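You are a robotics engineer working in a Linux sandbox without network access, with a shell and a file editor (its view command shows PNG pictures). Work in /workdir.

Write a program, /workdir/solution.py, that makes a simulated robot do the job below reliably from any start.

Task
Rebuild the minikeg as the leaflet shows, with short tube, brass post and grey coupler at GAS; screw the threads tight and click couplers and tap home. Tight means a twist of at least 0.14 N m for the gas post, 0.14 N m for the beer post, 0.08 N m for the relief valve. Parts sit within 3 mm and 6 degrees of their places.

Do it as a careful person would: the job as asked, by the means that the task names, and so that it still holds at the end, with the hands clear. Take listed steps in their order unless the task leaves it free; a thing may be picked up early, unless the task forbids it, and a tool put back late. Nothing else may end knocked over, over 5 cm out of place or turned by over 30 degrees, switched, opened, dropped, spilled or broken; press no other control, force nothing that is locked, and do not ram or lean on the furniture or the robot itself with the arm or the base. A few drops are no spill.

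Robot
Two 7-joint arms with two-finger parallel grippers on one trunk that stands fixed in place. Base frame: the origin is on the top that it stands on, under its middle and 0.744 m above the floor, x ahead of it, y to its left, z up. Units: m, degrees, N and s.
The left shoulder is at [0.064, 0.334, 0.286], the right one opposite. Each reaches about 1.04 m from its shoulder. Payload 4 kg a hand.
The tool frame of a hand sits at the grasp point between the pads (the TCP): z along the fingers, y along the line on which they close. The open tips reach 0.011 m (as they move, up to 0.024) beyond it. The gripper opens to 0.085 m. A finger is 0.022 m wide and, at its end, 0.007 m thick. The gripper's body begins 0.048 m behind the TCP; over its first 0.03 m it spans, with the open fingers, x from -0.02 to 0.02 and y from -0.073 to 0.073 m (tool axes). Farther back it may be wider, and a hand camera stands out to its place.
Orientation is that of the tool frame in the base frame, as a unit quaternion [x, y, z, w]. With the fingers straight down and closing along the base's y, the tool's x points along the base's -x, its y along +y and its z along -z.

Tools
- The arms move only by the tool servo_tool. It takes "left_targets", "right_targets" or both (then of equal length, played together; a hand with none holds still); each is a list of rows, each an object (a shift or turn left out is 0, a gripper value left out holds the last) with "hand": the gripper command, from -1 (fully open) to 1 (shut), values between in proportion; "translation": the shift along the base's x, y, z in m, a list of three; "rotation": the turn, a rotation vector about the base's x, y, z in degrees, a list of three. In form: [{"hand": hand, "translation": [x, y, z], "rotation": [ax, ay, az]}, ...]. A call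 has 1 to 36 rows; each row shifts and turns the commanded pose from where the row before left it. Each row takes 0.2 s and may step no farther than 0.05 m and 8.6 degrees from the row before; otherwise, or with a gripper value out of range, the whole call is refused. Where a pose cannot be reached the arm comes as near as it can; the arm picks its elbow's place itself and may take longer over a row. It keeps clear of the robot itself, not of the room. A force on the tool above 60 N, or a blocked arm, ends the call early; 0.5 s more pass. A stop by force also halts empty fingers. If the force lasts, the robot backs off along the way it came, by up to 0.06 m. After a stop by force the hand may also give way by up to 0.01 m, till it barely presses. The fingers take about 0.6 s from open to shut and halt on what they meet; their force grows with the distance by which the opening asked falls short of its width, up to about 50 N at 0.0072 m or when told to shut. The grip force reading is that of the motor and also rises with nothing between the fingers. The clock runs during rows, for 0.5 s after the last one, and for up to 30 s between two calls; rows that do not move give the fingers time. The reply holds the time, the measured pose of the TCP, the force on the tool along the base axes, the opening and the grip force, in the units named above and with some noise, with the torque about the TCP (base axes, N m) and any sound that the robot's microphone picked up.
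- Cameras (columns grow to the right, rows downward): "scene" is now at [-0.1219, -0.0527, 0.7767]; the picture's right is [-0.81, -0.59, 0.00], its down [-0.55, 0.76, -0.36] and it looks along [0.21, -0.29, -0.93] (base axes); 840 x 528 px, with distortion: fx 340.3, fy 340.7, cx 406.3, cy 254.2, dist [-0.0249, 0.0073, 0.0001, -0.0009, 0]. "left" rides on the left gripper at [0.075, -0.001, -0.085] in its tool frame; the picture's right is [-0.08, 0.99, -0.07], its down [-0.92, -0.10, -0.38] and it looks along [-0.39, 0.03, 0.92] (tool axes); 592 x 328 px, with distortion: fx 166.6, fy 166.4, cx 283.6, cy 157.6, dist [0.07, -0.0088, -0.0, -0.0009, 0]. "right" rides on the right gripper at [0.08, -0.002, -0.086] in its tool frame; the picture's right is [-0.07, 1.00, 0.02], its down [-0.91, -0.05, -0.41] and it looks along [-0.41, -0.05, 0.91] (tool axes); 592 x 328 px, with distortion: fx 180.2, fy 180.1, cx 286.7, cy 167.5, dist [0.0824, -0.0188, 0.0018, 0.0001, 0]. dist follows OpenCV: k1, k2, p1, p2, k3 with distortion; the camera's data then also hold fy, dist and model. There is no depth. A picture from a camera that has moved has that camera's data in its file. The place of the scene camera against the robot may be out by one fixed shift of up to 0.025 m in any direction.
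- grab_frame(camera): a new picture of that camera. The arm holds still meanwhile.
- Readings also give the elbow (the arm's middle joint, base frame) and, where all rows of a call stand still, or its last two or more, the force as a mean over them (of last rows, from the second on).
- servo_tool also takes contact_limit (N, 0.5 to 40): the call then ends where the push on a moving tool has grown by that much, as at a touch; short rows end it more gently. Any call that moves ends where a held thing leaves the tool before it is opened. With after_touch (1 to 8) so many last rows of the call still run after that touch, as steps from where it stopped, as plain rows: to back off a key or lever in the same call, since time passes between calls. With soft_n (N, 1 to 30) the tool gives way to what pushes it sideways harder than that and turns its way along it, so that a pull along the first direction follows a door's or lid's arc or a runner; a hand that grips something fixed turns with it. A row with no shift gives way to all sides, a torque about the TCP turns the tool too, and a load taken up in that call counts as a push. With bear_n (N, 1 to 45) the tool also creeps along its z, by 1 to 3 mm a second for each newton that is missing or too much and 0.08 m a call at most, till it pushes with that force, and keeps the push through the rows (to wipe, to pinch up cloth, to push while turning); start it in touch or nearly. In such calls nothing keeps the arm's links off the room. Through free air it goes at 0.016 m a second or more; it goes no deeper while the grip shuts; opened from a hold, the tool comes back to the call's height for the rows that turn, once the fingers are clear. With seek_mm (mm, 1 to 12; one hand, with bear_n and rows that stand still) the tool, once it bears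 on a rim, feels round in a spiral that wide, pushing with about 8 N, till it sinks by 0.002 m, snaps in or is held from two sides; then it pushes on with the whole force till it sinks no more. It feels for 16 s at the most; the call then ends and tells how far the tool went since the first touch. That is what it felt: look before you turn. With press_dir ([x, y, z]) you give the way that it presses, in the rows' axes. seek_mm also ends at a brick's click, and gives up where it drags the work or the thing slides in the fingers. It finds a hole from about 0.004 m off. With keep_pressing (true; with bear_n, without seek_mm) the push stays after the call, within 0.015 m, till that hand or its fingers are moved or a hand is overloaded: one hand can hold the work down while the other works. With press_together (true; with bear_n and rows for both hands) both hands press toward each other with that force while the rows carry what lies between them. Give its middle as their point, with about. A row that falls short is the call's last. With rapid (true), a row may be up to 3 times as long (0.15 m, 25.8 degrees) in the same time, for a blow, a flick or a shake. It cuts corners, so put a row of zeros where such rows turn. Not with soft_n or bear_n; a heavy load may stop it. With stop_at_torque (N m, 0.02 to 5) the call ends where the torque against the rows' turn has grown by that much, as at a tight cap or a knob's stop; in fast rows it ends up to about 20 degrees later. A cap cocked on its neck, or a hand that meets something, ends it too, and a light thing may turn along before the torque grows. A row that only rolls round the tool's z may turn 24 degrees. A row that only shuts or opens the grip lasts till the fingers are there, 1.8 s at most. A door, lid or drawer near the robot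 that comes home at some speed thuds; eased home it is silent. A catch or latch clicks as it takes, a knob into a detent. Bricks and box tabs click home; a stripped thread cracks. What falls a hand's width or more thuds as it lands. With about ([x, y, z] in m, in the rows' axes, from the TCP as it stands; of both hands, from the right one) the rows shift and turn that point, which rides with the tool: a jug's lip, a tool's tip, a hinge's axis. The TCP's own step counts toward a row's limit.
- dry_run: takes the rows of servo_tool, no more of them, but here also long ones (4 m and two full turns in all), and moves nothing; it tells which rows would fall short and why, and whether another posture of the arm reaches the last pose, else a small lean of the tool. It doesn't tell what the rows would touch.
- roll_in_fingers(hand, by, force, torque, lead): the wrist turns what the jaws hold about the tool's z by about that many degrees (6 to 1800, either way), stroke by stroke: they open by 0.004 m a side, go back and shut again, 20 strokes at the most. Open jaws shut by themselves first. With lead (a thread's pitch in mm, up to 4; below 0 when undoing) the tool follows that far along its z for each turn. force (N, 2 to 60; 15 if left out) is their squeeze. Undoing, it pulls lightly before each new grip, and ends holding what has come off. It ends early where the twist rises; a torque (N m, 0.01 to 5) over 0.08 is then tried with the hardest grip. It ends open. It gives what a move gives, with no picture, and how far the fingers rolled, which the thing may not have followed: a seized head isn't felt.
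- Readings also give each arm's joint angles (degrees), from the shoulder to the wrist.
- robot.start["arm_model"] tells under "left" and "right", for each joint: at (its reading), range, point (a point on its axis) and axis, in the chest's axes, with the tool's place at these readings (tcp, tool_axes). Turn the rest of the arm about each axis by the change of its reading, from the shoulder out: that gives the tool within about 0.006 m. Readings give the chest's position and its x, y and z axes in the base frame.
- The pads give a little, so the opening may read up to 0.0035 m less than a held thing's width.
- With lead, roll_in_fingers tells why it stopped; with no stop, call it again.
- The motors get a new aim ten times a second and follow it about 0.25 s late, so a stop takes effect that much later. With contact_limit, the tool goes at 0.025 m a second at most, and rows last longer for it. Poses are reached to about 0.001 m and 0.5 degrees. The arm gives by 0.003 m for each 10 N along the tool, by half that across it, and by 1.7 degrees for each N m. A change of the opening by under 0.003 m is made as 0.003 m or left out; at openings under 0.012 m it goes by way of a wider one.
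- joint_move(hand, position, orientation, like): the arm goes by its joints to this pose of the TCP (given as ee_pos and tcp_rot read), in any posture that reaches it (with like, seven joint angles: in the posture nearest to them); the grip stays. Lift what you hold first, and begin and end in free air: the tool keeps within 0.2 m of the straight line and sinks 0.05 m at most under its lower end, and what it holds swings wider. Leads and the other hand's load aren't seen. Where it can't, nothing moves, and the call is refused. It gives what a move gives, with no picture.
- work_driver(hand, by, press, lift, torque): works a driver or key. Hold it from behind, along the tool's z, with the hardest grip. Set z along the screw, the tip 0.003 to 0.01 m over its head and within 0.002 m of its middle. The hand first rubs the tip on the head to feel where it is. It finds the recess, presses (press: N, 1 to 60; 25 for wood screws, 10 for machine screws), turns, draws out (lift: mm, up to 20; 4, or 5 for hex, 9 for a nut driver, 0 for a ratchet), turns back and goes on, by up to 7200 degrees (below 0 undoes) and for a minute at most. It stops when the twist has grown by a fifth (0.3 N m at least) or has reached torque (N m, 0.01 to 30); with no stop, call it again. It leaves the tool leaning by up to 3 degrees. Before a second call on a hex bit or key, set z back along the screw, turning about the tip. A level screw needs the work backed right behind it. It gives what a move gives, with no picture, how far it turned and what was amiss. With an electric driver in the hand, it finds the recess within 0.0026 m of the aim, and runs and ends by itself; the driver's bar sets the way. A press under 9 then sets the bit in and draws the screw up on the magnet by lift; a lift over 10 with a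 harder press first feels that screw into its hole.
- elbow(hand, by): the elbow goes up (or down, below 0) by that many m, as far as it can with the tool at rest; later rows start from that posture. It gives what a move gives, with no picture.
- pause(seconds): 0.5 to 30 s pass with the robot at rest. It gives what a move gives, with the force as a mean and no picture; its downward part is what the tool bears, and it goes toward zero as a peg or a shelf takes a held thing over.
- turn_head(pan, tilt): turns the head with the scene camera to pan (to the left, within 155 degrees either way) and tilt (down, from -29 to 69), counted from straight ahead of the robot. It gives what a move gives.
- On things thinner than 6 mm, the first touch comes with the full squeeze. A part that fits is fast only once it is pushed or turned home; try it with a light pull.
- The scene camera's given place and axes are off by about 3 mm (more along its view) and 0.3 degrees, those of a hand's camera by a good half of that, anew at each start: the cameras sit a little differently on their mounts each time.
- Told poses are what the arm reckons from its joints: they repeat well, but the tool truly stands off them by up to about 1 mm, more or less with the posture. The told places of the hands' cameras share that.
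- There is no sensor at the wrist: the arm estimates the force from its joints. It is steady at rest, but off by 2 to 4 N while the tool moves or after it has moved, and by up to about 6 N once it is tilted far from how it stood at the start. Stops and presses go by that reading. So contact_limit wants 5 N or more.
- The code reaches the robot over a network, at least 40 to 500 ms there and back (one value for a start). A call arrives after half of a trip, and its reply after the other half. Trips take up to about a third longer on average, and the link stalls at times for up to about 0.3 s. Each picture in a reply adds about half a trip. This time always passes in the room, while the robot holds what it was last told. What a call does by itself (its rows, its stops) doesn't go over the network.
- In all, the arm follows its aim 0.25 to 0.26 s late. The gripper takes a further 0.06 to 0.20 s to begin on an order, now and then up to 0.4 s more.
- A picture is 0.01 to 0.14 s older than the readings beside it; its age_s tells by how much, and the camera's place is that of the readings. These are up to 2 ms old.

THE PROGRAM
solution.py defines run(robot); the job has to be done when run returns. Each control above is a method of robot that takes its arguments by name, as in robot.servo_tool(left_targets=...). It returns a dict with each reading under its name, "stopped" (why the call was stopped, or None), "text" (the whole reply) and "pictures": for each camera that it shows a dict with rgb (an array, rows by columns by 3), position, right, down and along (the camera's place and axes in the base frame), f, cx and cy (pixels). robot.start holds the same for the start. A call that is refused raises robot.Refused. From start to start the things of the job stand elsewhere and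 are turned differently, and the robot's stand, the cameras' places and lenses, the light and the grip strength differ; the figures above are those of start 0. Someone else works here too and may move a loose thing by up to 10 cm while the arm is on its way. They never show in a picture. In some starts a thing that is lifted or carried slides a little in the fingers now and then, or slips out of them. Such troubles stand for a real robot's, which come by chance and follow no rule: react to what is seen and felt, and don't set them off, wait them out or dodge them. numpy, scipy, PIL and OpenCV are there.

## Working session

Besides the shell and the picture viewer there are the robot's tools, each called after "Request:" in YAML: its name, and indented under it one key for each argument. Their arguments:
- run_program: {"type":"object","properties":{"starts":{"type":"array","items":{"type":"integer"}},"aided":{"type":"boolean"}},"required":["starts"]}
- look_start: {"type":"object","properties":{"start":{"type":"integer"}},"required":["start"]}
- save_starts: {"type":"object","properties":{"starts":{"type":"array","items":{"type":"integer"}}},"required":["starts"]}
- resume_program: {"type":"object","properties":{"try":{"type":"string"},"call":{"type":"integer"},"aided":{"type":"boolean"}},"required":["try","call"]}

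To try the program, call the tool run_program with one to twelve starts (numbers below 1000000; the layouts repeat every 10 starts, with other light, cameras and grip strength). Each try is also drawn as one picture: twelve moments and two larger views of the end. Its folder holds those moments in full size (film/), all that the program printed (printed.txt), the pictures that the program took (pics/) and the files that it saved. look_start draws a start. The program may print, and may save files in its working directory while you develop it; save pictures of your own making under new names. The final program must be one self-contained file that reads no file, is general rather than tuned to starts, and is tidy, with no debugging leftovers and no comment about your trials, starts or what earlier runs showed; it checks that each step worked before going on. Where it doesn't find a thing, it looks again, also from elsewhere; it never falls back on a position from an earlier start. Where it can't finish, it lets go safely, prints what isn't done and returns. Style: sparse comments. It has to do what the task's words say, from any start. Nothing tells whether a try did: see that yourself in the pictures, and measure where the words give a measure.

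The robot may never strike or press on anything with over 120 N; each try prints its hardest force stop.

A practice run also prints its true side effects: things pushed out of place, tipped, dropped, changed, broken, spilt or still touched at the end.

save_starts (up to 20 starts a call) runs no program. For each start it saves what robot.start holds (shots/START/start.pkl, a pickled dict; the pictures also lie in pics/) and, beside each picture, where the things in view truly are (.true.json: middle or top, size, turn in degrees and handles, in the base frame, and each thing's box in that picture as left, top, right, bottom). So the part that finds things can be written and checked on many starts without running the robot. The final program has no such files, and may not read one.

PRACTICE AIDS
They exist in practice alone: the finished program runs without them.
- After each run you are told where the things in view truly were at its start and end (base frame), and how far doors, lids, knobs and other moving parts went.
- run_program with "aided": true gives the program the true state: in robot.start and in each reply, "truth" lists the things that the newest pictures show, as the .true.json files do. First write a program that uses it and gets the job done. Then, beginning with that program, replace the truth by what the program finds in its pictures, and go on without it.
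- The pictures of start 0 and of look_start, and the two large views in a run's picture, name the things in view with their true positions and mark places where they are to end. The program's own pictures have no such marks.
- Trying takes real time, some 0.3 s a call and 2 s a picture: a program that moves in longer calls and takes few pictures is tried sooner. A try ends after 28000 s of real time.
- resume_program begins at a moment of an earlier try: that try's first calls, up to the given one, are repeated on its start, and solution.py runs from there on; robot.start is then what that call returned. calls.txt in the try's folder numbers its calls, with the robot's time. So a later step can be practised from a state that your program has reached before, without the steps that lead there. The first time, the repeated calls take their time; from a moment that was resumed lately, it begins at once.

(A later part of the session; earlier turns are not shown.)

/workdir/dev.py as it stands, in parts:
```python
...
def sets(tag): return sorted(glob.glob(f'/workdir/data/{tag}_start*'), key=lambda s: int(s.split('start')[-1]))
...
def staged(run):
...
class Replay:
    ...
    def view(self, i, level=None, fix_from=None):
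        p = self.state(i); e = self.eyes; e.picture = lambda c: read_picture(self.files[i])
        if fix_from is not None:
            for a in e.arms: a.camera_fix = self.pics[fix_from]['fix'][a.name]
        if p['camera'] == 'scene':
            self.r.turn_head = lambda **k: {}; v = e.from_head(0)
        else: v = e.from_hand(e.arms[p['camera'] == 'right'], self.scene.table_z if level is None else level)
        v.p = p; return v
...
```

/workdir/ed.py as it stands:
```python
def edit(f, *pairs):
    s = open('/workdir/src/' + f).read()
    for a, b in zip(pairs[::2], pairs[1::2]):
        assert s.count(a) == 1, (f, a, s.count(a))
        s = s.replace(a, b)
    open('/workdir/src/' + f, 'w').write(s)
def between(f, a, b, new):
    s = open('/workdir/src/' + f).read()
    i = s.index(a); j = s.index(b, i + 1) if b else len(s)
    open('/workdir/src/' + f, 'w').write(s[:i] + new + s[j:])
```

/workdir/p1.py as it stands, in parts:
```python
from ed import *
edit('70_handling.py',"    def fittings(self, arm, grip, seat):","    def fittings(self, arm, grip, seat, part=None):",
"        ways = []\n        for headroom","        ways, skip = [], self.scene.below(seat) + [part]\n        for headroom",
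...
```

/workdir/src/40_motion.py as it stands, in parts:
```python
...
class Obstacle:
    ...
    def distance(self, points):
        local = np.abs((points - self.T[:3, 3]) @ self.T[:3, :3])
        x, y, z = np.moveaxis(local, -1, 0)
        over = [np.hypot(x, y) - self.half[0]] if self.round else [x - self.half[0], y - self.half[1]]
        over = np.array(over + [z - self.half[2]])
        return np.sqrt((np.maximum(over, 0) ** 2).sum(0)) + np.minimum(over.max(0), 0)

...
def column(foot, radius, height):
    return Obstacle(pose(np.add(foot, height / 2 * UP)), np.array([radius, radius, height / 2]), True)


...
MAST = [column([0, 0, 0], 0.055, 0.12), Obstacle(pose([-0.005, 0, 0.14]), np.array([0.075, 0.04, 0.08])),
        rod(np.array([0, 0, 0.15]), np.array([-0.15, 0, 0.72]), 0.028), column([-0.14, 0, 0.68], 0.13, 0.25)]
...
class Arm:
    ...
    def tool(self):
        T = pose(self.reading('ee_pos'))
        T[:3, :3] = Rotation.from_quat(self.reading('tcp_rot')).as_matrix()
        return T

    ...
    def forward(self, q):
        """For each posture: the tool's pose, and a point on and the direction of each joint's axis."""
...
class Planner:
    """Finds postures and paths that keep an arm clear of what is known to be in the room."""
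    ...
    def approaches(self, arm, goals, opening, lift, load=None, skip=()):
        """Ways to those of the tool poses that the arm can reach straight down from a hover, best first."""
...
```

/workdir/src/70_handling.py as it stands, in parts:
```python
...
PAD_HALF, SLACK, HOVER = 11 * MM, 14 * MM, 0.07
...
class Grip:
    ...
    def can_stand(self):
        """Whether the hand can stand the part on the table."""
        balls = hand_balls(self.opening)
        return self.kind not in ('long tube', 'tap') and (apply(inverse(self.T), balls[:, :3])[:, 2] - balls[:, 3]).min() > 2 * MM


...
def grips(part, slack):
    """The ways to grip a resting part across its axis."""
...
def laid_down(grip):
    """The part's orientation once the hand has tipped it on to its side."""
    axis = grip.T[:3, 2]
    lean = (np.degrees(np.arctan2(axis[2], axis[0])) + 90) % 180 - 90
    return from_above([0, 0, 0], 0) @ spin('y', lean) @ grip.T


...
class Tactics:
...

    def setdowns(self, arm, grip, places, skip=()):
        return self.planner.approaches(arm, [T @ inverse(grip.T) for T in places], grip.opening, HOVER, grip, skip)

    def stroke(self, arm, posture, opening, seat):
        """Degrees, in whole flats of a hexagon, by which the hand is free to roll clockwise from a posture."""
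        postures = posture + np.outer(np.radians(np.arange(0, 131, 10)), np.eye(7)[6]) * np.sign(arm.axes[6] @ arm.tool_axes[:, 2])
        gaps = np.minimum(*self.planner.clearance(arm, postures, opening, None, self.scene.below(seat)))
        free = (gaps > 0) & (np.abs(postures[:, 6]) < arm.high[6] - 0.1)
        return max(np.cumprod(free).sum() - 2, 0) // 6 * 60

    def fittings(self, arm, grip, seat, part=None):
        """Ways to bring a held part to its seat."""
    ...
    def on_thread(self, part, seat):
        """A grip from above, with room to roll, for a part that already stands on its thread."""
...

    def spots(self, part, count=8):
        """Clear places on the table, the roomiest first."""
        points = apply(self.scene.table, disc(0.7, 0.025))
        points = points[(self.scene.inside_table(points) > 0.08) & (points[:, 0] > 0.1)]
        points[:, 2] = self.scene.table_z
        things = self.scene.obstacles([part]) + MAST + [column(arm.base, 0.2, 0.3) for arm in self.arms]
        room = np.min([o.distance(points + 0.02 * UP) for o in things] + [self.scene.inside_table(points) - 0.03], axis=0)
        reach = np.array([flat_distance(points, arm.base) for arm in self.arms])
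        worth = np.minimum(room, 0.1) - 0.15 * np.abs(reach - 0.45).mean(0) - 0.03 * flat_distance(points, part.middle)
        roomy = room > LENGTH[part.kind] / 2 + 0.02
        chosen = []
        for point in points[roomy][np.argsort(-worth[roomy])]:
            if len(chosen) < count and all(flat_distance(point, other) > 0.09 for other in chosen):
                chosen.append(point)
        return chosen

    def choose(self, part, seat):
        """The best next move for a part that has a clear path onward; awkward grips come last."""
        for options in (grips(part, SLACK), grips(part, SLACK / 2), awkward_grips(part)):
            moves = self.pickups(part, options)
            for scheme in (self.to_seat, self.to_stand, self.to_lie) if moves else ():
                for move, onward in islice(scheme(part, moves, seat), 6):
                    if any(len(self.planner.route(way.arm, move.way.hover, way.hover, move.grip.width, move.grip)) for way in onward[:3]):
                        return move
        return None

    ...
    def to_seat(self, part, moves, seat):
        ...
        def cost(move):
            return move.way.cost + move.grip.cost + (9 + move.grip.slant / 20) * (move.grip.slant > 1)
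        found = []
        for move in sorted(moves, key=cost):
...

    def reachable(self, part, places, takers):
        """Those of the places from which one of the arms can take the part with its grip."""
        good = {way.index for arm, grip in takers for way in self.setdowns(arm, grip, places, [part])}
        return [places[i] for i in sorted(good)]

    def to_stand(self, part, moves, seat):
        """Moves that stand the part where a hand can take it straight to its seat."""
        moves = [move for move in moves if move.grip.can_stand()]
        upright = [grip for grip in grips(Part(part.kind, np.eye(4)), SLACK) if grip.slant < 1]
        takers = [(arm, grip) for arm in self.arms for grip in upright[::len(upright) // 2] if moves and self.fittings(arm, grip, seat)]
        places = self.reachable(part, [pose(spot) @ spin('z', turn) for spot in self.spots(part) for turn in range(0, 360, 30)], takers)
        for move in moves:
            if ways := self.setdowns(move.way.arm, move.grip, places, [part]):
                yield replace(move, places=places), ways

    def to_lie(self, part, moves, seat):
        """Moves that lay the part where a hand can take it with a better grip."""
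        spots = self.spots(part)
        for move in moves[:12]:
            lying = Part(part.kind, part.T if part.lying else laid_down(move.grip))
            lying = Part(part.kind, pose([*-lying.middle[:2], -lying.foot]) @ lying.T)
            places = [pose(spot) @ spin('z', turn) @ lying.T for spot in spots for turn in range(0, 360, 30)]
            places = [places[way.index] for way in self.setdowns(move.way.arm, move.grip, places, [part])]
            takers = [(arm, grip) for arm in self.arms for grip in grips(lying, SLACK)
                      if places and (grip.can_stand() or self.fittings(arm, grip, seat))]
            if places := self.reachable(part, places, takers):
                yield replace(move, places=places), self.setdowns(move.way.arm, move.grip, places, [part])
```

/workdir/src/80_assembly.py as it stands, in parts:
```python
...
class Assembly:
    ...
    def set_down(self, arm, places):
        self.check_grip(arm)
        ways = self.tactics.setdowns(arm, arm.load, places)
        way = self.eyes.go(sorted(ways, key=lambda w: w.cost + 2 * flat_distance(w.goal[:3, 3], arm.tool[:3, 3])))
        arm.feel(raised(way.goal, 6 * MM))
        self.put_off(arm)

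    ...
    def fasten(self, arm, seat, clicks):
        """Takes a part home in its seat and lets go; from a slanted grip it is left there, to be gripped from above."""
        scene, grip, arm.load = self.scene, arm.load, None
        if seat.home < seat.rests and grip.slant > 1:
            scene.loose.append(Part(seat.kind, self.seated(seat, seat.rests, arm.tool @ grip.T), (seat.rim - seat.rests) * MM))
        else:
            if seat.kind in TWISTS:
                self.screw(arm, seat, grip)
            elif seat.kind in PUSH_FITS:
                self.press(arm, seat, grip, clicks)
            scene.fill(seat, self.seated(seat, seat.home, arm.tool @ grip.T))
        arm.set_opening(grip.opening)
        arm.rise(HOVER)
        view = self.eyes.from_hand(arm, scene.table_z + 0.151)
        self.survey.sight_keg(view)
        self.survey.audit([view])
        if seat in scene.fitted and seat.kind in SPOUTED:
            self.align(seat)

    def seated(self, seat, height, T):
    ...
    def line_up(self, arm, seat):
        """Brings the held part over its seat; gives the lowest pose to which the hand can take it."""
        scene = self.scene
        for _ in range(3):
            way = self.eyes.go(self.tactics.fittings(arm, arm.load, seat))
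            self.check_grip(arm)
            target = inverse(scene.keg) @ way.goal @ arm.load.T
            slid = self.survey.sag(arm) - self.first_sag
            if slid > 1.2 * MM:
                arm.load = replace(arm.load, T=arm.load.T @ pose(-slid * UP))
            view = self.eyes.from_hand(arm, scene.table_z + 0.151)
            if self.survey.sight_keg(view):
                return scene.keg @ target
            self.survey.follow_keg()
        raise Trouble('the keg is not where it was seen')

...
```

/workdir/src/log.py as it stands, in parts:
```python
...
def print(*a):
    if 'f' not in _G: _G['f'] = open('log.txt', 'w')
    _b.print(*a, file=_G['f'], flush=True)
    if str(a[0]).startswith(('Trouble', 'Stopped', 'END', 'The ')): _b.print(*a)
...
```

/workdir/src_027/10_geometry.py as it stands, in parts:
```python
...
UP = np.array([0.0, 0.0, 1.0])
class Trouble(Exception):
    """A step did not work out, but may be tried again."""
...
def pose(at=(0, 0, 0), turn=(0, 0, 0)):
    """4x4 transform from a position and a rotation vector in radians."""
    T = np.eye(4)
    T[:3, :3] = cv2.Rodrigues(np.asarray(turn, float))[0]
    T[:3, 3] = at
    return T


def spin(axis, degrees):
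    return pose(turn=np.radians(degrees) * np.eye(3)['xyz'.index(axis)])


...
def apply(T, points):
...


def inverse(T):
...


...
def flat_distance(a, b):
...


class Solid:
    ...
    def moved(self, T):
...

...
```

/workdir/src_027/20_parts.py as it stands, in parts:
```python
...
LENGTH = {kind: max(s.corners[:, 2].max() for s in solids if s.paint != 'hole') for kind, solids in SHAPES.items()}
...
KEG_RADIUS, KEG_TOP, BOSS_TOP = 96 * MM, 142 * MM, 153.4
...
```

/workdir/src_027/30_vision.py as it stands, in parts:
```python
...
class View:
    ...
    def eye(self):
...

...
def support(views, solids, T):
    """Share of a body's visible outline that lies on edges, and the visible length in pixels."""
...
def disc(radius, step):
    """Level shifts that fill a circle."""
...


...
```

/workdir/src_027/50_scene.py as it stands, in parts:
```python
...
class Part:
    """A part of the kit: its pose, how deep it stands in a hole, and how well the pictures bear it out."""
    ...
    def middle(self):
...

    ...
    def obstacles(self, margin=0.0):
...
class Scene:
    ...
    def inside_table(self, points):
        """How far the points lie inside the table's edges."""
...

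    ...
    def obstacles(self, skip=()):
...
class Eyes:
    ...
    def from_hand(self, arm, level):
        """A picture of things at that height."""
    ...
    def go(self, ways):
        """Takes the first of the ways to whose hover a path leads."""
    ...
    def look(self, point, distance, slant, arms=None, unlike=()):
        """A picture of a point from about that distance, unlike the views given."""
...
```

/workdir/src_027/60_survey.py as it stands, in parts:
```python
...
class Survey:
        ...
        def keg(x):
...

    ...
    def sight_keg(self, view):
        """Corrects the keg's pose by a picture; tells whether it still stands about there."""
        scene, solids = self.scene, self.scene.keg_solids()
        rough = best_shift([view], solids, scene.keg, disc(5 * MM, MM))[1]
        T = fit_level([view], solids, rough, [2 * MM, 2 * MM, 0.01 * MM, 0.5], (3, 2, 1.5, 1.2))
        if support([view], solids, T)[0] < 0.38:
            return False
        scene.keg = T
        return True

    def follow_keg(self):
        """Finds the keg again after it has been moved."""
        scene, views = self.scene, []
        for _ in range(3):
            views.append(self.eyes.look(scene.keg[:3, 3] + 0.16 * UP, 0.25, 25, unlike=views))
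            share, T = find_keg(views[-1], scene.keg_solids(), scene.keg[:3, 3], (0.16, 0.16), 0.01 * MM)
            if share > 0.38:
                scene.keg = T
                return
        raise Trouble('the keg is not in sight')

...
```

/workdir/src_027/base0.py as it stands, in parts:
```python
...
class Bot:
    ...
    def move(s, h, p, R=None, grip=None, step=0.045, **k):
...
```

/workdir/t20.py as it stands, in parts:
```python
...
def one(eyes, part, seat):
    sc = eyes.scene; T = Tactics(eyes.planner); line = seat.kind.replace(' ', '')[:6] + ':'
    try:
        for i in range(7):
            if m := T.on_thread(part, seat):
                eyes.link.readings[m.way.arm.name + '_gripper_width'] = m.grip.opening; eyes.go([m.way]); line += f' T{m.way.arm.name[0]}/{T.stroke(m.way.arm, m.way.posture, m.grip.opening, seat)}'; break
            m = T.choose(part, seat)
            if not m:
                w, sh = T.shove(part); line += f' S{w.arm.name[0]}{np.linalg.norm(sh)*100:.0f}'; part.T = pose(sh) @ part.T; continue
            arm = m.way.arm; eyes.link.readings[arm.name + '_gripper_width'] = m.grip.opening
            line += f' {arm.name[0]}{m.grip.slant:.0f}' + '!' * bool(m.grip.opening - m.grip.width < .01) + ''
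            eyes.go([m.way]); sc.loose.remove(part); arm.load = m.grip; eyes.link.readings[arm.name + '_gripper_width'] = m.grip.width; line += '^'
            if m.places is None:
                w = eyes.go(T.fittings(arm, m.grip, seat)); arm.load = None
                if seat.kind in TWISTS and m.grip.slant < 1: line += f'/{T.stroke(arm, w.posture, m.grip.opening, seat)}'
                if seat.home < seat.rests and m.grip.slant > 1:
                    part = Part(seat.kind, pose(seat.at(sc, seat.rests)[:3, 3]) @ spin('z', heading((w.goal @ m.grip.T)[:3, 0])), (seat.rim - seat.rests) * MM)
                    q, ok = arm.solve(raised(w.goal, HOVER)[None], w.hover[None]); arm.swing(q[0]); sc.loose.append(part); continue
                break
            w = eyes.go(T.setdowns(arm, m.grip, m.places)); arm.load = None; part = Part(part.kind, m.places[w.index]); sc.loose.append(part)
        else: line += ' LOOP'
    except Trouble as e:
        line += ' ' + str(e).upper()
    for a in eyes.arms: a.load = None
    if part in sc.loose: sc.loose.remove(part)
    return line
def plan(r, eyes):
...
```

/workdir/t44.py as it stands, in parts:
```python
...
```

```bash
cd /workdir && cp -r src src_028 && cp src_027/70_handling.py src_027/80_assembly.py src_027/log.py src/ && cat > e.py <<'EOF'
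from ed import *
edit('60_survey.py',
'"""Corrects the keg\'s pose by a picture; tells whether it still stands about there."""',
'"""Corrects the keg\'s pose by a picture; tells whether that shows the keg\'s top about there."""',
"""        if support([view], solids, T)[0] < 0.38:
""",
"""        share, length = support([view], solids, T)
        if share < 0.4 or length < 90 or view.eye[2] < scene.table_z + KEG_TOP + 0.045:
""",
'"""Finds the keg again after it has been moved."""',
'"""Finds the keg afresh, with the hand that holds a part if one does."""',
"views.append(self.eyes.look(scene.keg[:3, 3] + 0.16 * UP, 0.25, 25, unlike=views))",
"views.append(self.eyes.look(scene.keg[:3, 3] + 0.16 * UP, 0.25, 25, [arm for arm in self.arms if arm.load], views))")
edit('80_assembly.py',
"""        for _ in range(3):
            way = self.eyes.go(self.tactics.fittings""",
"""        for found_afresh in (False, True):
            way = self.eyes.go(self.tactics.fittings""",
"""            view = self.eyes.from_hand(arm, scene.table_z + 0.151)
            if self.survey.sight_keg(view):
                return scene.keg @ target
            self.survey.follow_keg()
        raise Trouble('the keg is not where it was seen')
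""",
"""            if self.survey.sight_keg(self.eyes.from_hand(arm, scene.table_z + 0.151)) or found_afresh:
                return scene.keg @ target
            self.survey.follow_keg()
""")
edit('70_handling.py',
"""            return move.way.cost + move.grip.cost + (9 + move.grip.slant / 20) * (move.grip.slant > 1)
""",
"""            camera_below = move.grip.T[0, 2] < -0.6
            return move.way.cost + move.grip.cost + (9 + move.grip.slant / 20) * (move.grip.slant > 1) + 4 * camera_below
""")
s = open('t20.py').read()
s = s.replace("if m := T.on_thread(part, seat):", "if m := None:")
open('t20.py', 'w').write(s)
EOF
python3 e.py && cat src/55_match.py src/56_room.py
```

```text
# ---------------------------------------------------------------- telling parts from pictures

# For each paint, a mix of the logarithms of red, green and blue, and how much it at least exceeds that of the surroundings.
PAINTS = {'red': ([1, -1, 0], 0.4), 'blue': ([-1, 0, 1], 0.4), 'brass': ([0, 1, -1], 0.22), 'steel': ([0, -1, 1], -0.22),
          'black': ([-1 / 3] * 3, 0.3), 'grey': ([1 / 3] * 3, -0.3)}
SURE, FOUND, GONE = 0.5, 0.34, 0.22
PERCH = 0.05


def tint(views, part, paint):
    """Logarithm of the colour of the part's solids of that paint, against that of the surroundings."""
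    points = part.middle + disc(0.06, 0.01)
    around = np.vstack([sample(view.rgb, view.project(points[view.shows(points)])) for view in views] + [[110, 110, 110]])
    return np.log((colour(views, part.solids, part.T, paint) + 5) / (np.median(around, axis=0) + 5))


def paint_margin(views, part, paint):
    """By how much the part's solids of that paint look the part; below zero if they do not."""
    mix, least = PAINTS[paint]
    return tint(views, part, paint) @ mix - least


def polish(views, part, shift, rise):
    """The part with its pose fitted to the edges, and with the evidence for it."""
    about = pose(part.middle) @ spin('z', heading(part.T[:3, 2]))
    start = inverse(about) @ part.T
    lean = 2 if part.sprawls and len(views) > 1 else 1e-3

    def place(x):
        return about @ pose(x[:3]) @ spin('z', x[3]) @ spin('y', x[4]) @ start
    T = place(refine([(view, part.solids, place) for view in views], [shift, shift, rise + lean * MM, 6, lean], (3, 2, 1.5, 1.2)))
    share, length = support(views, part.solids, T)
    paints = {solid.paint for solid in part.solids} & set(PAINTS)
    off_colour = sum(np.clip(0.075 - paint_margin(views, replace(part, T=T), paint) / 2, 0, 0.15) for paint in paints)
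    yellow = tint(views, replace(part, T=T), part.solids[0].paint) @ PAINTS['brass'][0]
    return replace(part, T=T, share=share - off_colour / 2, evidence=length * (share - off_colour - 0.25), yellow=yellow)


def stances(kinds, spot, depth=0.0):
    """The ways in which parts can rest on a spot, or stand in a hole that deep; each with the range of turns to try."""
    if depth:
        sinks = {kind: min(SINKS[kind], depth) for kind in kinds if kind in SINKS}
        return [(Part(kind, pose(spot - sink * UP), sink), 360 * (kind == 'tap')) for kind, sink in sinks.items()]
    return [(Part(kind, pose(spot + [end, 0, 0]) @ resting(kind, tilt, roll)), period)
            for kind in kinds for tilt, roll, period in RESTS[kind] for end in ((-0.055, 0, 0.055) if kind == 'long tube' and tilt else (0,))]


def leanings(spot, props):
    """The ways in which the long tube can lean from a spot on to one of the props."""
    found = []
    for tilt in np.r_[40:85:5, 95:145:5]:
        T = pose([0.055 * np.sin(np.radians(tilt)) * np.sign(90 - tilt), 0, 0]) @ resting('long tube', tilt, 0)
        parts = [Part('long tube', pose(spot) @ spin('z', yaw) @ T) for yaw in range(0, 360, 12)]
        spines = np.array([part.spine for part in parts])
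        propped = np.abs(np.min([prop.distance(spines) for prop in props], (0, 2)) - 6 * MM) < 0.01
        found += [(part, 12) for part, near in zip(parts, propped | np.roll(propped, -1)) if near]
    return found


def turned_tries(views, part, pivot, yaws, shifts):
    """The part at each of these turns with its best shift, the highest vote first."""
    tries = [best_shift(views, part.solids, pose(pivot) @ spin('z', yaw) @ pose(-pivot) @ part.T, shifts) for yaw in yaws]
    return [(vote, replace(part, T=T)) for vote, T in sorted(tries, key=lambda t: -t[0])]


def recognise(views, options, spot, radius, possible):
    """The likeliest of the possible poses, within a radius of a spot, of parts in the stances given."""
    pixel = 1 / max(view.scale(spot) for view in views)
    guesses = []
    for part, period in options:
        step = np.clip(np.degrees(8 * pixel / LENGTH[part.kind]), 4, 12)
        tries = turned_tries(views, part, spot, np.arange(0, max(period, 1), step), disc(radius, 1.8 * pixel))
        unlike = [t for t in tries if np.linalg.norm(turn_between(t[1].T, tries[0][1].T)) > 0.6]
        for _, rough in tries[:2] + unlike[:1]:
            yaws = step * np.linspace(-0.5, 0.5, 5 if period else 1)
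            guesses += turned_tries(views, rough, rough.middle, yaws, disc(3 * pixel, 0.7 * pixel))[:1]
    guesses = sorted((guess for guess in guesses if possible(guess[1])), key=lambda guess: -guess[0])
    rise = 2 * MM if radius > PERCH else 0.5 * MM
    return sorted((polish(views, part, 2 * MM, rise) for _, part in guesses[:10]), key=lambda part: -part.evidence)


def by_its_ends(views, part):
    """The long tube, slid along its line and turned end for end till its flange and its foot meet edges."""
    shifts = (disc(2 * MM, MM)[:, None] + np.outer(np.arange(-40, 40, 0.7) * MM, part.T[:3, 2])).reshape(-1, 3)
    both_ways = part.T, part.T @ pose(LENGTH[part.kind] * UP) @ spin('x', 180)
    return replace(part, T=max((best_shift(views, TUBE_ENDS, T, shifts) for T in both_ways), key=lambda found: found[0])[1])


def in_doubt(guesses):
    """Whether another kind of part, or one that points another way, explains the pictures almost as well."""
    best = guesses[0]
    return any(other.evidence > 0.8 * best.evidence and (other.kind != best.kind or degrees_between(other.T[:3, 2], best.T[:3, 2]) > 30)
               for other in guesses)


# ---------------------------------------------------------------- finding the big things

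def level_grid(centre, half, step):
    """Level grid of points round a centre; its first index runs along x."""
    xs, ys = (np.arange(-h, h, step) for h in half)
    return np.stack(np.meshgrid(xs, ys, [0.0], indexing='ij'), -1)[:, :, 0] + centre


def shifted(image, cells):
    """The image as it reads so many cells farther along both axes."""
    return cv2.warpAffine(image, np.float32([[1, 0, -cells[1]], [0, 1, -cells[0]]]), image.shape[::-1], flags=cv2.INTER_NEAREST)


def peaks(score, apart, count):
    """Indices of the highest local maxima."""
    tops = np.argwhere((score == cv2.dilate(score, np.ones((2 * apart + 1,) * 2))) & (score > 0))
    return [tuple(top) for top in tops[np.argsort(-score[tuple(tops.T)])[:count]]]


def best_poses(grid, yaws, score_at, apart, count):
    """The poses on a grid with the highest scores, where score_at(yaw) scores the whole grid."""
    best, best_yaw = np.full(grid.shape[:2], -np.inf, np.float32), np.zeros(grid.shape[:2])
    for yaw in yaws:
        score = score_at(yaw)
        best_yaw[score > best] = yaw
        best = np.maximum(best, score)
    return [(best[i], pose(grid[i]) @ spin('z', best_yaw[i])) for i in peaks(best, apart, count)]


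def line_maps(views, grid, within=np.inf):
    """For each of BINS directions, the evidence that a level edge runs that way through each point of the grid."""
    total, count = np.zeros((BINS,) + grid.shape[:2], np.float32), np.zeros(grid.shape[:2], np.float32)
    for view in views:
        seen = view.shows(grid, within)
        uv = view.project(grid[seen])
        along_x, along_y = (view.project(grid[seen] + 1e-4 * axis) - uv for axis in np.eye(3)[:2])
        for plane, angle in zip(total, np.arange(BINS) * np.pi / BINS):
            plane[seen] += view.votes(uv, (np.cos(angle) * along_x + np.sin(angle) * along_y)[:, ::-1] * [1, -1])
        count += seen
    return total / (count + 0.5)


def line_score(maps, step, lines, yaw):
    """Evidence, in metres of edge, for level lines given by their ends, turned by yaw and put at each grid point."""
    total = np.zeros(maps.shape[1:], np.float32)
    for ends in lines:
        a, b = np.array(ends) @ spin('z', yaw)[:2, :2].T
        length = np.linalg.norm(b - a)
        shares = (np.arange(int(20 * np.sqrt(length))) + 0.5) / int(20 * np.sqrt(length))
        plane = maps[int(round(heading(b - a) * BINS / 180)) % BINS]
        for share in shares:
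            total += shifted(plane, (a + share * (b - a)) / step) * np.float32(length / len(shares))
    return total


def rectangle(size):
    corners = np.array([[1, 1], [-1, 1], [-1, -1], [1, -1]]) * size[:2] / 2
    return list(zip(corners, np.roll(corners, 1, 0)))


def fit_level(views, solids, T, spread, reaches=(4, 3, 2, 1.5, 1.2)):
    """Pose of an upright body fitted to the edges; spread is that of its x, y, z and turn."""
    def place(x):
        return pose(x[:3]) @ T @ spin('z', x[3])
    return place(refine([(view, solids, place) for view in views], spread, reaches))


def likeliest(views, options, *fitting):
    """Options (solids, pose), fitted and sorted by their evidence; each comes with its share of outline on edges."""
    rated = []
    for solids, T in options:
        T = fit_level(views, solids, T, *fitting)
        share, length = support(views, solids, T)
        rated.append((np.sqrt(length) * (share - 0.2), share, solids, T))
    return [option[1:] for option in sorted(rated, key=lambda option: -option[0])]


def find_keg(view, solids, near, half, height_spread):
    """The keg within half (x, y) of a place: the share of its outline that lies on edges, and its pose."""
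    step = 0.003
    grid = level_grid(near + KEG_TOP * UP, half, step)
    maps = line_maps([view], grid)
    angles = np.arange(2 * BINS) * np.pi / BINS
    rims = [sum(shifted(maps[i % BINS], radius / step * np.array([np.sin(a), -np.cos(a)])) for i, a in enumerate(angles))
            for radius in np.arange(0.078, 0.0901, 0.002)]
    bodies = [(KEG_BODY, pose(grid[i] - KEG_TOP * UP)) for i in peaks(np.max(rims, axis=0), 2, 6)]
    options = []
    for _, _, T in likeliest([view], bodies, [0.01, 0.01, height_spread, 0.01], (6, 4, 3, 2, 1.5))[:3]:
        turned = [best_shift([view], solids[len(KEG_BODY):], T @ spin('z', yaw), disc(0.005, 0.0015)) for yaw in range(0, 360, 4)]
        T = max(turned, key=lambda option: option[0])[1]
        options += [(solids, T), (solids, T @ spin('z', 180))]

    def gas_is_redder(T):
        red, blue = (np.log(colour([view], solids, T, paint) + 10) for paint in ('red', 'blue'))
        return np.tanh(10 * (red - blue) @ [1, 0, -1])
    found = [(share, T) for share, _, T in likeliest([view], options, [0.005, 0.005, height_spread, 2])]
    return max(found, key=lambda option: option[0] + 0.05 * gas_is_redder(option[1]), default=(0, None))


def find_table(views, scene, standing):
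    """The table that has the keg about halfway along it and carries these spots too."""
    step = 0.004
    grid = level_grid([0.2, 0, scene.table_z], (0.9, 1.2), step)
    bounds = [(spot, TABLE / 2 + 0.02) for spot in standing] + [(scene.keg[:3, 3], [TABLE[0] / 2 - KEG_RADIUS, 0.15])]
    maps = np.array([cv2.dilate(plane, np.ones((3, 3))) for plane in line_maps(views, grid)])

    def score_at(yaw):
        carried = [np.abs((spot - grid)[..., :2] @ spin('z', yaw)[:2, :2]) < half for spot, half in bounds]
        return line_score(maps, step, rectangle(TABLE), yaw) * np.all(carried, axis=(0, 3))
    solids = [box([*-TABLE * 500, -0.1], [*TABLE * 500, 0])]
    options = [(solids, T) for _, T in best_poses(grid, np.arange(-15, 15.1, 0.5), score_at, 4, 8)]
    return likeliest(views, options, [0.005, 0.005, 0.0001, 0.5])[0][2]


def find_leaflet(views, scene):
    step = 0.004
    grid = level_grid(scene.table[:3, 3], (0.5, 0.8), step)
    back, _, height = apply(spin('y', -30), [0, 0, 0.305])
    foot, top = line_maps(views, grid), line_maps(views, grid + height * UP)
    plate, on_table = np.array([0.193, 0.42]), scene.inside_table(grid) > 0.15

    def score_at(yaw):
        ridge = line_score(top, step, [[(back, -0.21), (back, 0.21)]], yaw)
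        return (line_score(foot, step, np.array(rectangle(plate)) - [plate[0] / 2, 0], yaw) + cv2.dilate(ridge, np.ones((3, 3)))) * on_table
    yaws = [heading(scene.table[:3, 0]) + side + turn for side in (0, 180) for turn in np.arange(-10, 10.1, 1)]
    options = []
    for _, T in best_poses(grid, yaws, score_at, 2, 12):
        slid = [T @ pose([0, y, 0]) for y in np.arange(-0.06, 0.061, 0.004)]
        options.append((LEAFLET, max(slid, key=lambda T: best_shift(views, LEAFLET, T, disc(0.005, 0.004))[0])))
    return likeliest(views, options, [0.005, 0.005, 0.0001, 1])[0][::2]


def find_blocks(views, scene):
    """The blocks in which parts may stand."""
    step = 0.0025
    grid = level_grid(scene.table[:3, 3], (0.45, 0.75), step)
    on_table = scene.inside_table(grid) > 0.03
    maps = {height: line_maps(views, grid + height * UP, 0.45) for height in set(BLOCKS[:, 2])}
    options = []
    for size in BLOCKS:
        solids = [box([*-size[:2] * 500, 0], [*size[:2] * 500, size[2] * 1000])]
        poses = best_poses(grid, range(0, 180, 2), lambda yaw: line_score(maps[size[2]], step, rectangle(size), yaw) * on_table, 4, 5)
        options += [(solids, T) for _, T in poses]
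    blocks = []
    for share, solids, T in likeliest(views, options, [0.004, 0.004, 0.0005, 1.5]):
        half = np.ptp(solids[0].corners, axis=0) / 2
        spine = apply(T, np.linspace([-0.09, 0, 0.01], [0.09, 0, 0.01], 7))
        if share > 0.3 and all(block.distance(spine).min() > half[1] for block in blocks):
            blocks.append(Obstacle(raised(T, half[2]), half))
    return blocks[:2]


def busy_spots(views, scene, fixtures):
    """Places on the table, off the fixtures, where edges of all directions crowd in every view; the busiest first."""
    step = 0.003
    grid = level_grid([*scene.table[:2, 3], scene.table_z + 0.015], (0.8, 0.8), step)
    total, count = np.zeros((2,) + grid.shape[:2], np.float32)
    clear = (scene.inside_table(grid) > 0.008) & np.all([o.distance(grid) > 0.008 for o in fixtures], 0)
    for view in views:
        seen = clear.copy()
        seen[clear] = view.shows(grid[clear], 0.42)
        if seen.any():
            strength = view.tensor[..., :1] + view.tensor[..., 2:]
            width = 0.008 * view.focal[0] / (view.eye[2] - scene.table_z)
            xx, xy, yy = sample(blur(view.tensor / (strength + 150), width), view.project(grid[seen])).T
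            corners = (xx + yy) / 2 - 0.8 * np.hypot((xx - yy) / 2, xy) + 0.004
            total[seen] += np.log(np.maximum(corners / np.median(corners), 1))
            count += seen
    score = blur(total / (count + 1), 0.008 / step)
    return [(score[i], grid[i] - 0.015 * UP) for i in peaks(score, 5, 40) if score[i] > 0.3]
```

```bash
cd /workdir && cat > t48.py <<'EOF'
import pickle, glob, numpy as np, sys
for run in sorted(glob.glob('data/02[4-8]_start*')):
    try: rec = pickle.load(open(run + '/rec.pkl', 'rb'))
    except Exception: continue
    if run[5:8] in ('025', '026'): continue
    out = []; cur = None; last = None
    for n, c, a, tag, r in rec['calls']:
        h = a.get('hand') or ('left' if 'left_targets' in a else 'right')
        if tag == 'advance/pick' and c == 'servo_tool': last = (h, np.array(r[h + '_ee_pos']), r['clock'])
        if tag == 'advance/set_down' and c == 'joint_move' and h == last[0]:
            cur = cur or [last[1]]; cur.append(np.array(r[h + '_ee_pos'])); t = r['clock']
        elif cur and tag != 'advance/set_down':
            P = np.array(cur); out.append('%d/%d/%ds' % (np.linalg.norm(np.diff(P, axis=0), axis=1).sum() * 100, P[:, 2].max() * 100, t - last[2])); cur = None
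    print(run[5:], *out)
EOF
python3 t48.py
```

```text
024_start41 115/36/12s 2/9/1s 46/20/10s 24/9/2s 54/20/10s 104/32/11s 70/29/8s
024_start45 49/23/11s 24/9/9s 14/14/7s 34/14/8s 74/14/10s 42/15/8s
024_start47 29/9/3s 11/9/8s 53/21/9s 15/9/1s 41/21/9s 94/21/9s 71/14/7s
024_start48 67/14/11s 27/14/7s 23/14/8s 104/29/13s 40/16/9s 67/18/10s
024_start49 72/14/7s 22/9/7s 26/14/8s 23/14/8s 5/9/1s 38/23/8s
024_start53 51/21/5s 9/9/11s
027_start80 26/19/3s
027_start81 39/14/10s 22/14/9s
027_start82 23/14/4s 16/9/8s 20/9/3s 34/14/11s 10/14/7s 9/9/9s 9/9/10s
027_start83 56/21/5s 6/9/6s 14/9/1s 34/18/8s 5/13/1s 65/21/9s 11/14/11s 43/21/3s 11/9/7s 35/14/8s 72/22/7s 18/15/5s 38/21/8s 68/35/8s
027_start84 39/14/8s 7/9/8s 14/9/8s 10/14/7s 1/9/2s 17/14/8sTraceback (most recent call last):
  File "/workdir/t48.py", line 10, in <module>
    if tag == 'advance/set_down' and c == 'joint_move' and h == last[0]:
                                                                ~~~~^^^
TypeError: 'NoneType' object is not subscriptable
```

```bash
cd /workdir && grep -c "found_afresh" src/80_assembly.py && cat > t49.py <<'EOF'
import t20, dev, sys, time
from dev import *
carries = []
_t = Planner.travel
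def travel(self, arm, goal):
    if arm.load is None: return _t(self, arm, goal)
    P = [arm.joints]; sw = arm.swing
    arm.swing = lambda q: (P.append(q), sw(q))
    r = _t(self, arm, goal); del arm.swing
    if len(P) > 1:
        X = arm.forward(np.vstack([np.linspace(a, b, 10) for a, b in pairwise(P)]))[0][:, :3, 3]
        carries.append((arm.load.kind, X[-1, 2] > 0.16, np.linalg.norm(np.diff(X, axis=0), axis=1).sum(), X[:, 2].max(), self.scene.inside_table(X).min()))
    return r
Planner.travel = travel
for run in sets('016')[int(sys.argv[1])::2]:
    r, eyes = staged(run); t0 = time.time(); n = len(carries)
    print(run[-2:], ' | '.join(l.split(' P')[0].split(':')[1] for l in t20.plan(r, eyes)).replace('^', '').replace('/120', ''), round(time.time() - t0), 's')
    print('    ', *['%d/%d/%d' % tuple(np.array(c[2:]) * 100) for c in carries[n:] if not c[1]])
for k in (False, True): print(k, sum(c[1] == k for c in carries), np.mean([c[2:] for c in carries if c[1] == k], 0) * 100)
EOF
export OMP_NUM_THREADS=1 && (python3 t49.py 0 > o0.txt 2>&1 & python3 t49.py 1 > o1.txt 2>&1; wait); cat o0.txt o1.txt
```

```text
2
30  r110 r60 r0 |  r0 |  l0 |  r0 |  l0 |  r60 r0 |  r120 r60 r0 |  r63 r0 |  r114 r64 r0 |  l0 20 s
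     34/14/8 110/32/12 38/14/11 23/9/6 41/21/13 21/9/10 24/9/13 50/21/14
32  r70 r60 r0 |  r0 |  r0 |  r0 |  r0 |  r110 r60 r0 |  r60 r0 |  r64 r0 |  r64 r0 |  r0 17 s
     28/14/14 99/32/8 21/9/12 134/38/10 86/29/10 32/9/9 17/9/8
34  r60 r0 |  r60 |  r0 |  r0 |  r0 |  r60 r0 |  r60 r0 |  r64 r0 |  r74 r64 r0 |  r0 17 s
     81/21/2 101/38/10 27/9/7 38/13/11 13/9/12 26/14/8
36  r90 r60 r0 |  r0 |  r0 |  r0 |  r0 |  r60 r0 |  l60 l0 |  r114 r63 l0 |  r64 r0 |  r0 18 s
     34/14/14 51/21/21 37/14/13 28/9/9 29/10/10 46/21/11 70/21/11
38  r60 r0 |  r0 |  r0 |  r0 |  r0 |  r60 r0 |  r60 r0 |  r63 r0 |  l64 r0 |  r0 18 s
     83/29/7 28/14/6 12/9/14 122/30/11 30/9/9
False 33 [49.33 17.87 10.86]
True 50 [42.33 26.78 15.86]
31  r50 r0 |  r0 |  r0 |  r0 |  r0 |  r110 l60 l0 |  r100 r60 r0 |  r64 r0 |  r64 r0 |  r0 20 s
     116/31/11 3/9/13 49/23/17 13/9/7 101/28/9 119/42/10 74/29/4
33  r135! r60 r0 |  r15 |  l0 |  r90 |  l15 |  l30! r0 |  l70 r60 r0 |  r104 r63 r0 |  l64 l0 |  r0 21 s
     65/30/22 27/14/22 86/24/12 43/21/4 26/9/15 74/22/6 37/21/24 38/16/17
35  l90 l60 l0 |  r0 |  r0 |  r0 |  r0 |  l60 l0 |  r60 l0 |  r64 l0 |  r64 l0 |  r0 18 s
     60/32/12 40/14/11 34/14/9 52/17/7 86/24/3 95/16/3
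37  r90! r60 r0 |  r0 |  r0 |  r0 |  r0 |  l60 r0 |  r100 r60 r0 |  r63 r0 |  r64 r0 |  r0 20 s
     29/9/19 23/9/10 30/14/6 15/9/12 44/21/13 40/14/10 86/21/1
39  r60 r0 |  r0 |  r0 |  r0 |  r0 |  r60 r0 |  r60 l0 |  r64 r0 |  r124 r54 r0 |  r0 17 s
     78/14/3 23/9/13 29/13/9 41/20/6 7/9/12 18/14/12
False 34 [50.48 18.76 11.25]
True 50 [43.25 27.09 16.37]
```

```bash
cd /workdir && cat > e.py <<'EOF'
from ed import *
between('70_handling.py', "    def setdowns(", "    def stroke(", '''    def holds(self, arm, grip, places, skip):
        return self.planner.approaches(arm, [T @ inverse(grip.T) for T in places], grip.opening, HOVER, grip, skip)

    def setdowns(self, arm, start, grip, places, skip=()):
        """Ways to set a part down from a posture; short carries well within the table's edges come first."""
        ways = []
        for way in self.holds(arm, grip, places, skip):
            path = arm.forward(np.linspace(start, way.hover, 6))[0][:, :3, 3]
            length = np.linalg.norm(np.diff(path, axis=0), axis=1).sum() + np.ptp(path[:, 2]) + 0.1 * np.abs(way.hover - start).max()
            ways.append(replace(way, cost=way.cost + 8 * length - 20 * self.scene.inside_table(path).clip(None, 0.2).mean()))
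        return sorted(ways, key=lambda way: way.cost)

''')
between('70_handling.py', "    def spots(", "    def choose(", '''    def spots(self, part):
        """Clear places on the table: some near a part, and the roomiest of the others."""
        points = apply(self.scene.table, disc(0.7, 0.025))
        points = points[(self.scene.inside_table(points) > 0.08) & (points[:, 0] > 0.1)]
        points[:, 2] = self.scene.table_z
        things = self.scene.obstacles([part]) + MAST + [column(arm.base, 0.2, 0.3) for arm in self.arms]
        room = np.min([o.distance(points + 0.02 * UP) for o in things] + [self.scene.inside_table(points) - 0.03], axis=0)
        roomy = room > max(LENGTH[part.kind] / 2 + 0.02, 0.045)
        points, room = points[roomy], room[roomy]
        reach = np.array([flat_distance(points, arm.base) for arm in self.arms])
        worth, chosen = np.minimum(room, 0.1) - 0.15 * np.abs(reach - 0.45).mean(0), []
        for count, apart, nearness in ((6, 0.05, 0.6), (14, 0.09, 0.03)):
            for point in points[np.argsort(nearness * flat_distance(points, part.middle) - worth)]:
                if len(chosen) < count and all(flat_distance(point, other) > apart for other in chosen):
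                    chosen.append(point)
        return chosen

''')
between('70_handling.py', "    def reachable(", None, '''    def reachable(self, part, places, takers):
        """Those of the places from which one of the arms can take the part with its grip."""
        good = {way.index for arm, grip in takers for way in self.holds(arm, grip, places, [part])}
        return [places[i] for i in sorted(good)]

    def shortest(self, part, moves, count):
        """The first so many moves that can set the part down, each with its ways to do so; the least carrying first."""
        found = ((move, self.setdowns(move.way.arm, move.way.hover, move.grip, move.places, [part])) for move in moves)
        found = islice(((move, ways) for move, ways in found if ways), count)
        return sorted(found, key=lambda option: option[0].way.cost + option[0].grip.cost + option[1][0].cost)

    def to_stand(self, part, moves, seat):
        """Moves that stand the part where a hand can take it straight to its seat."""
        moves = [move for move in moves if move.grip.can_stand()]
        upright = [grip for grip in grips(Part(part.kind, np.eye(4)), SLACK) if grip.slant < 1]
        takers = [(arm, grip) for arm in self.arms for grip in upright[::len(upright) // 2] if moves and self.fittings(arm, grip, seat)]
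        places = self.reachable(part, [pose(spot) @ spin('z', turn) for spot in self.spots(part) for turn in range(0, 360, 30)], takers)
        return self.shortest(part, (replace(move, places=places) for move in moves), 10)

    def to_lie(self, part, moves, seat):
        """Moves that lay the part where a hand can take it with a better grip."""
        spots = self.spots(part)

        def places_for(move):
            lying = Part(part.kind, part.T if part.lying else laid_down(move.grip))
            lying = Part(part.kind, pose([*-lying.middle[:2], -lying.foot]) @ lying.T)
            places = [pose(spot) @ spin('z', turn) @ lying.T for spot in spots for turn in range(0, 360, 30)]
            places = [places[way.index] for way in self.holds(move.way.arm, move.grip, places, [part])]
            return self.reachable(part, places, [(arm, grip) for arm in self.arms for grip in grips(lying, SLACK)
                                                 if places and (grip.can_stand() or self.fittings(arm, grip, seat))])
        return self.shortest(part, (replace(move, places=places_for(move)) for move in moves[:12]), 3)
''')
edit('80_assembly.py',
"""        ways = self.tactics.setdowns(arm, arm.load, places)
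        way = self.eyes.go(sorted(ways, key=lambda w: w.cost + 2 * flat_distance(w.goal[:3, 3], arm.tool[:3, 3])))
""",
"""        way = self.eyes.go(self.tactics.setdowns(arm, arm.joints, arm.load, places))
""")
s = open('t20.py').read().replace("T.setdowns(arm, m.grip, m.places)", "T.setdowns(arm, arm.joints, m.grip, m.places)"); open('t20.py', 'w').write(s)
EOF
python3 e.py; grep -n "setdowns" src/*.py t21.py t44.py | grep -v "^src/[78]0"; export OMP_NUM_THREADS=1 && (python3 t49.py 0 > o0.txt 2>&1 & python3 t49.py 1 > o1.txt 2>&1; wait); cat o0.txt o1.txt
```

```text
src/x0.py:83:        way = self.tactics.setdowns(arm, arm.load, places)[0]; T = places[way.index]
30  r110 r60 l0 |  r0 |  l0 |  r0 |  l0 |  r60 r0 |  r120 r60 r0 |  r53 r0 |  r124 r64 r0 |  l0 30 s
     37/21/7 14/9/10 17/14/17 17/9/6 23/9/16 11/9/9 6/9/15 8/9/18
32  r70 r60 r0 |  r0 |  r0 |  r0 |  r0 |  r110 r60 r0 |  l60 l0 |  r53 r0 |  r54 r0 |  r0 26 s
     20/14/23 4/9/20 9/9/13 20/14/17 5/9/13 7/9/9 7/9/12
34  r60 r0 |  r60 |  r0 |  r0 |  r0 |  r50 r0 |  r50 r0 |  r53 r0 |  r74 r54 r0 |  r0 24 s
     27/14/3 2/9/11 14/14/7 8/9/17 11/9/15 11/9/13
36  r90 r60 r0 |  r0 |  r0 |  r0 |  r0 |  r50 r0 |  l60 l0 |  r114 r53 r0 |  r54 r0 |  r0 29 s
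     8/9/10 25/14/8 7/9/18 9/9/10 3/10/15 11/14/14 6/10/13
38  r60 r0 |  r0 |  r0 |  r0 |  r0 |  r50 r0 |  r50 r0 |  r63 r0 |  l54 r0 |  r0 19 s
     23/10/6 10/9/6 11/9/13 15/14/12 5/10/14
False 33 [12.87 11.13 12.98]
True 50 [36.07 26.63 16.97]
31  r50 r0 |  r0 |  r0 |  r0 |  r0 |  r110 l50 l0 |  r110 l60 r0 |  r53 r0 |  r54 r0 |  r0 26 s
     25/14/10 1/9/13 12/9/14 7/9/7 76/39/6 4/9/18 22/14/4
33  r135! r50 r0 |  r15 |  l0 |  r90 |  l15 |  l30! r0 |  l70 r50 l0 |  r104 l53 l0 |  l54 l0 |  r0 32 s
     38/24/24 19/14/34 31/15/12 44/21/4 2/9/36 49/20/6 30/15/26 18/10/18
35  l90 l60 l0 |  r0 |  r0 |  r0 |  r0 |  r60 l0 |  r50 l0 |  r54 r0 |  r54 r0 |  r0 21 s
     60/32/12 7/9/16 10/9/10 13/9/7 9/9/5 17/14/4
37  r90! r60 r0 |  r0 |  r0 |  r0 |  r0 |  l60 r0 |  r100 r60 r0 |  r63 r0 |  r54 r0 |  r0 26 s
     18/9/17 14/14/10 26/14/10 5/9/11 31/21/11 42/20/10 37/13/3
39  r60 r0 |  r0 |  r0 |  r0 |  r0 |  r60 r0 |  l60 l0 |  r53 r0 |  r124 r54 r0 |  r0 22 s
     20/14/3 9/9/13 6/9/9 17/9/6 5/9/12 11/14/12
False 34 [22.1  14.54 12.59]
True 50 [36.24 27.12 17.49]
```

```bash
cd /workdir && ./mk.sh src/log.py && cp -r src src_029
```

```text
2444 solution.py
```

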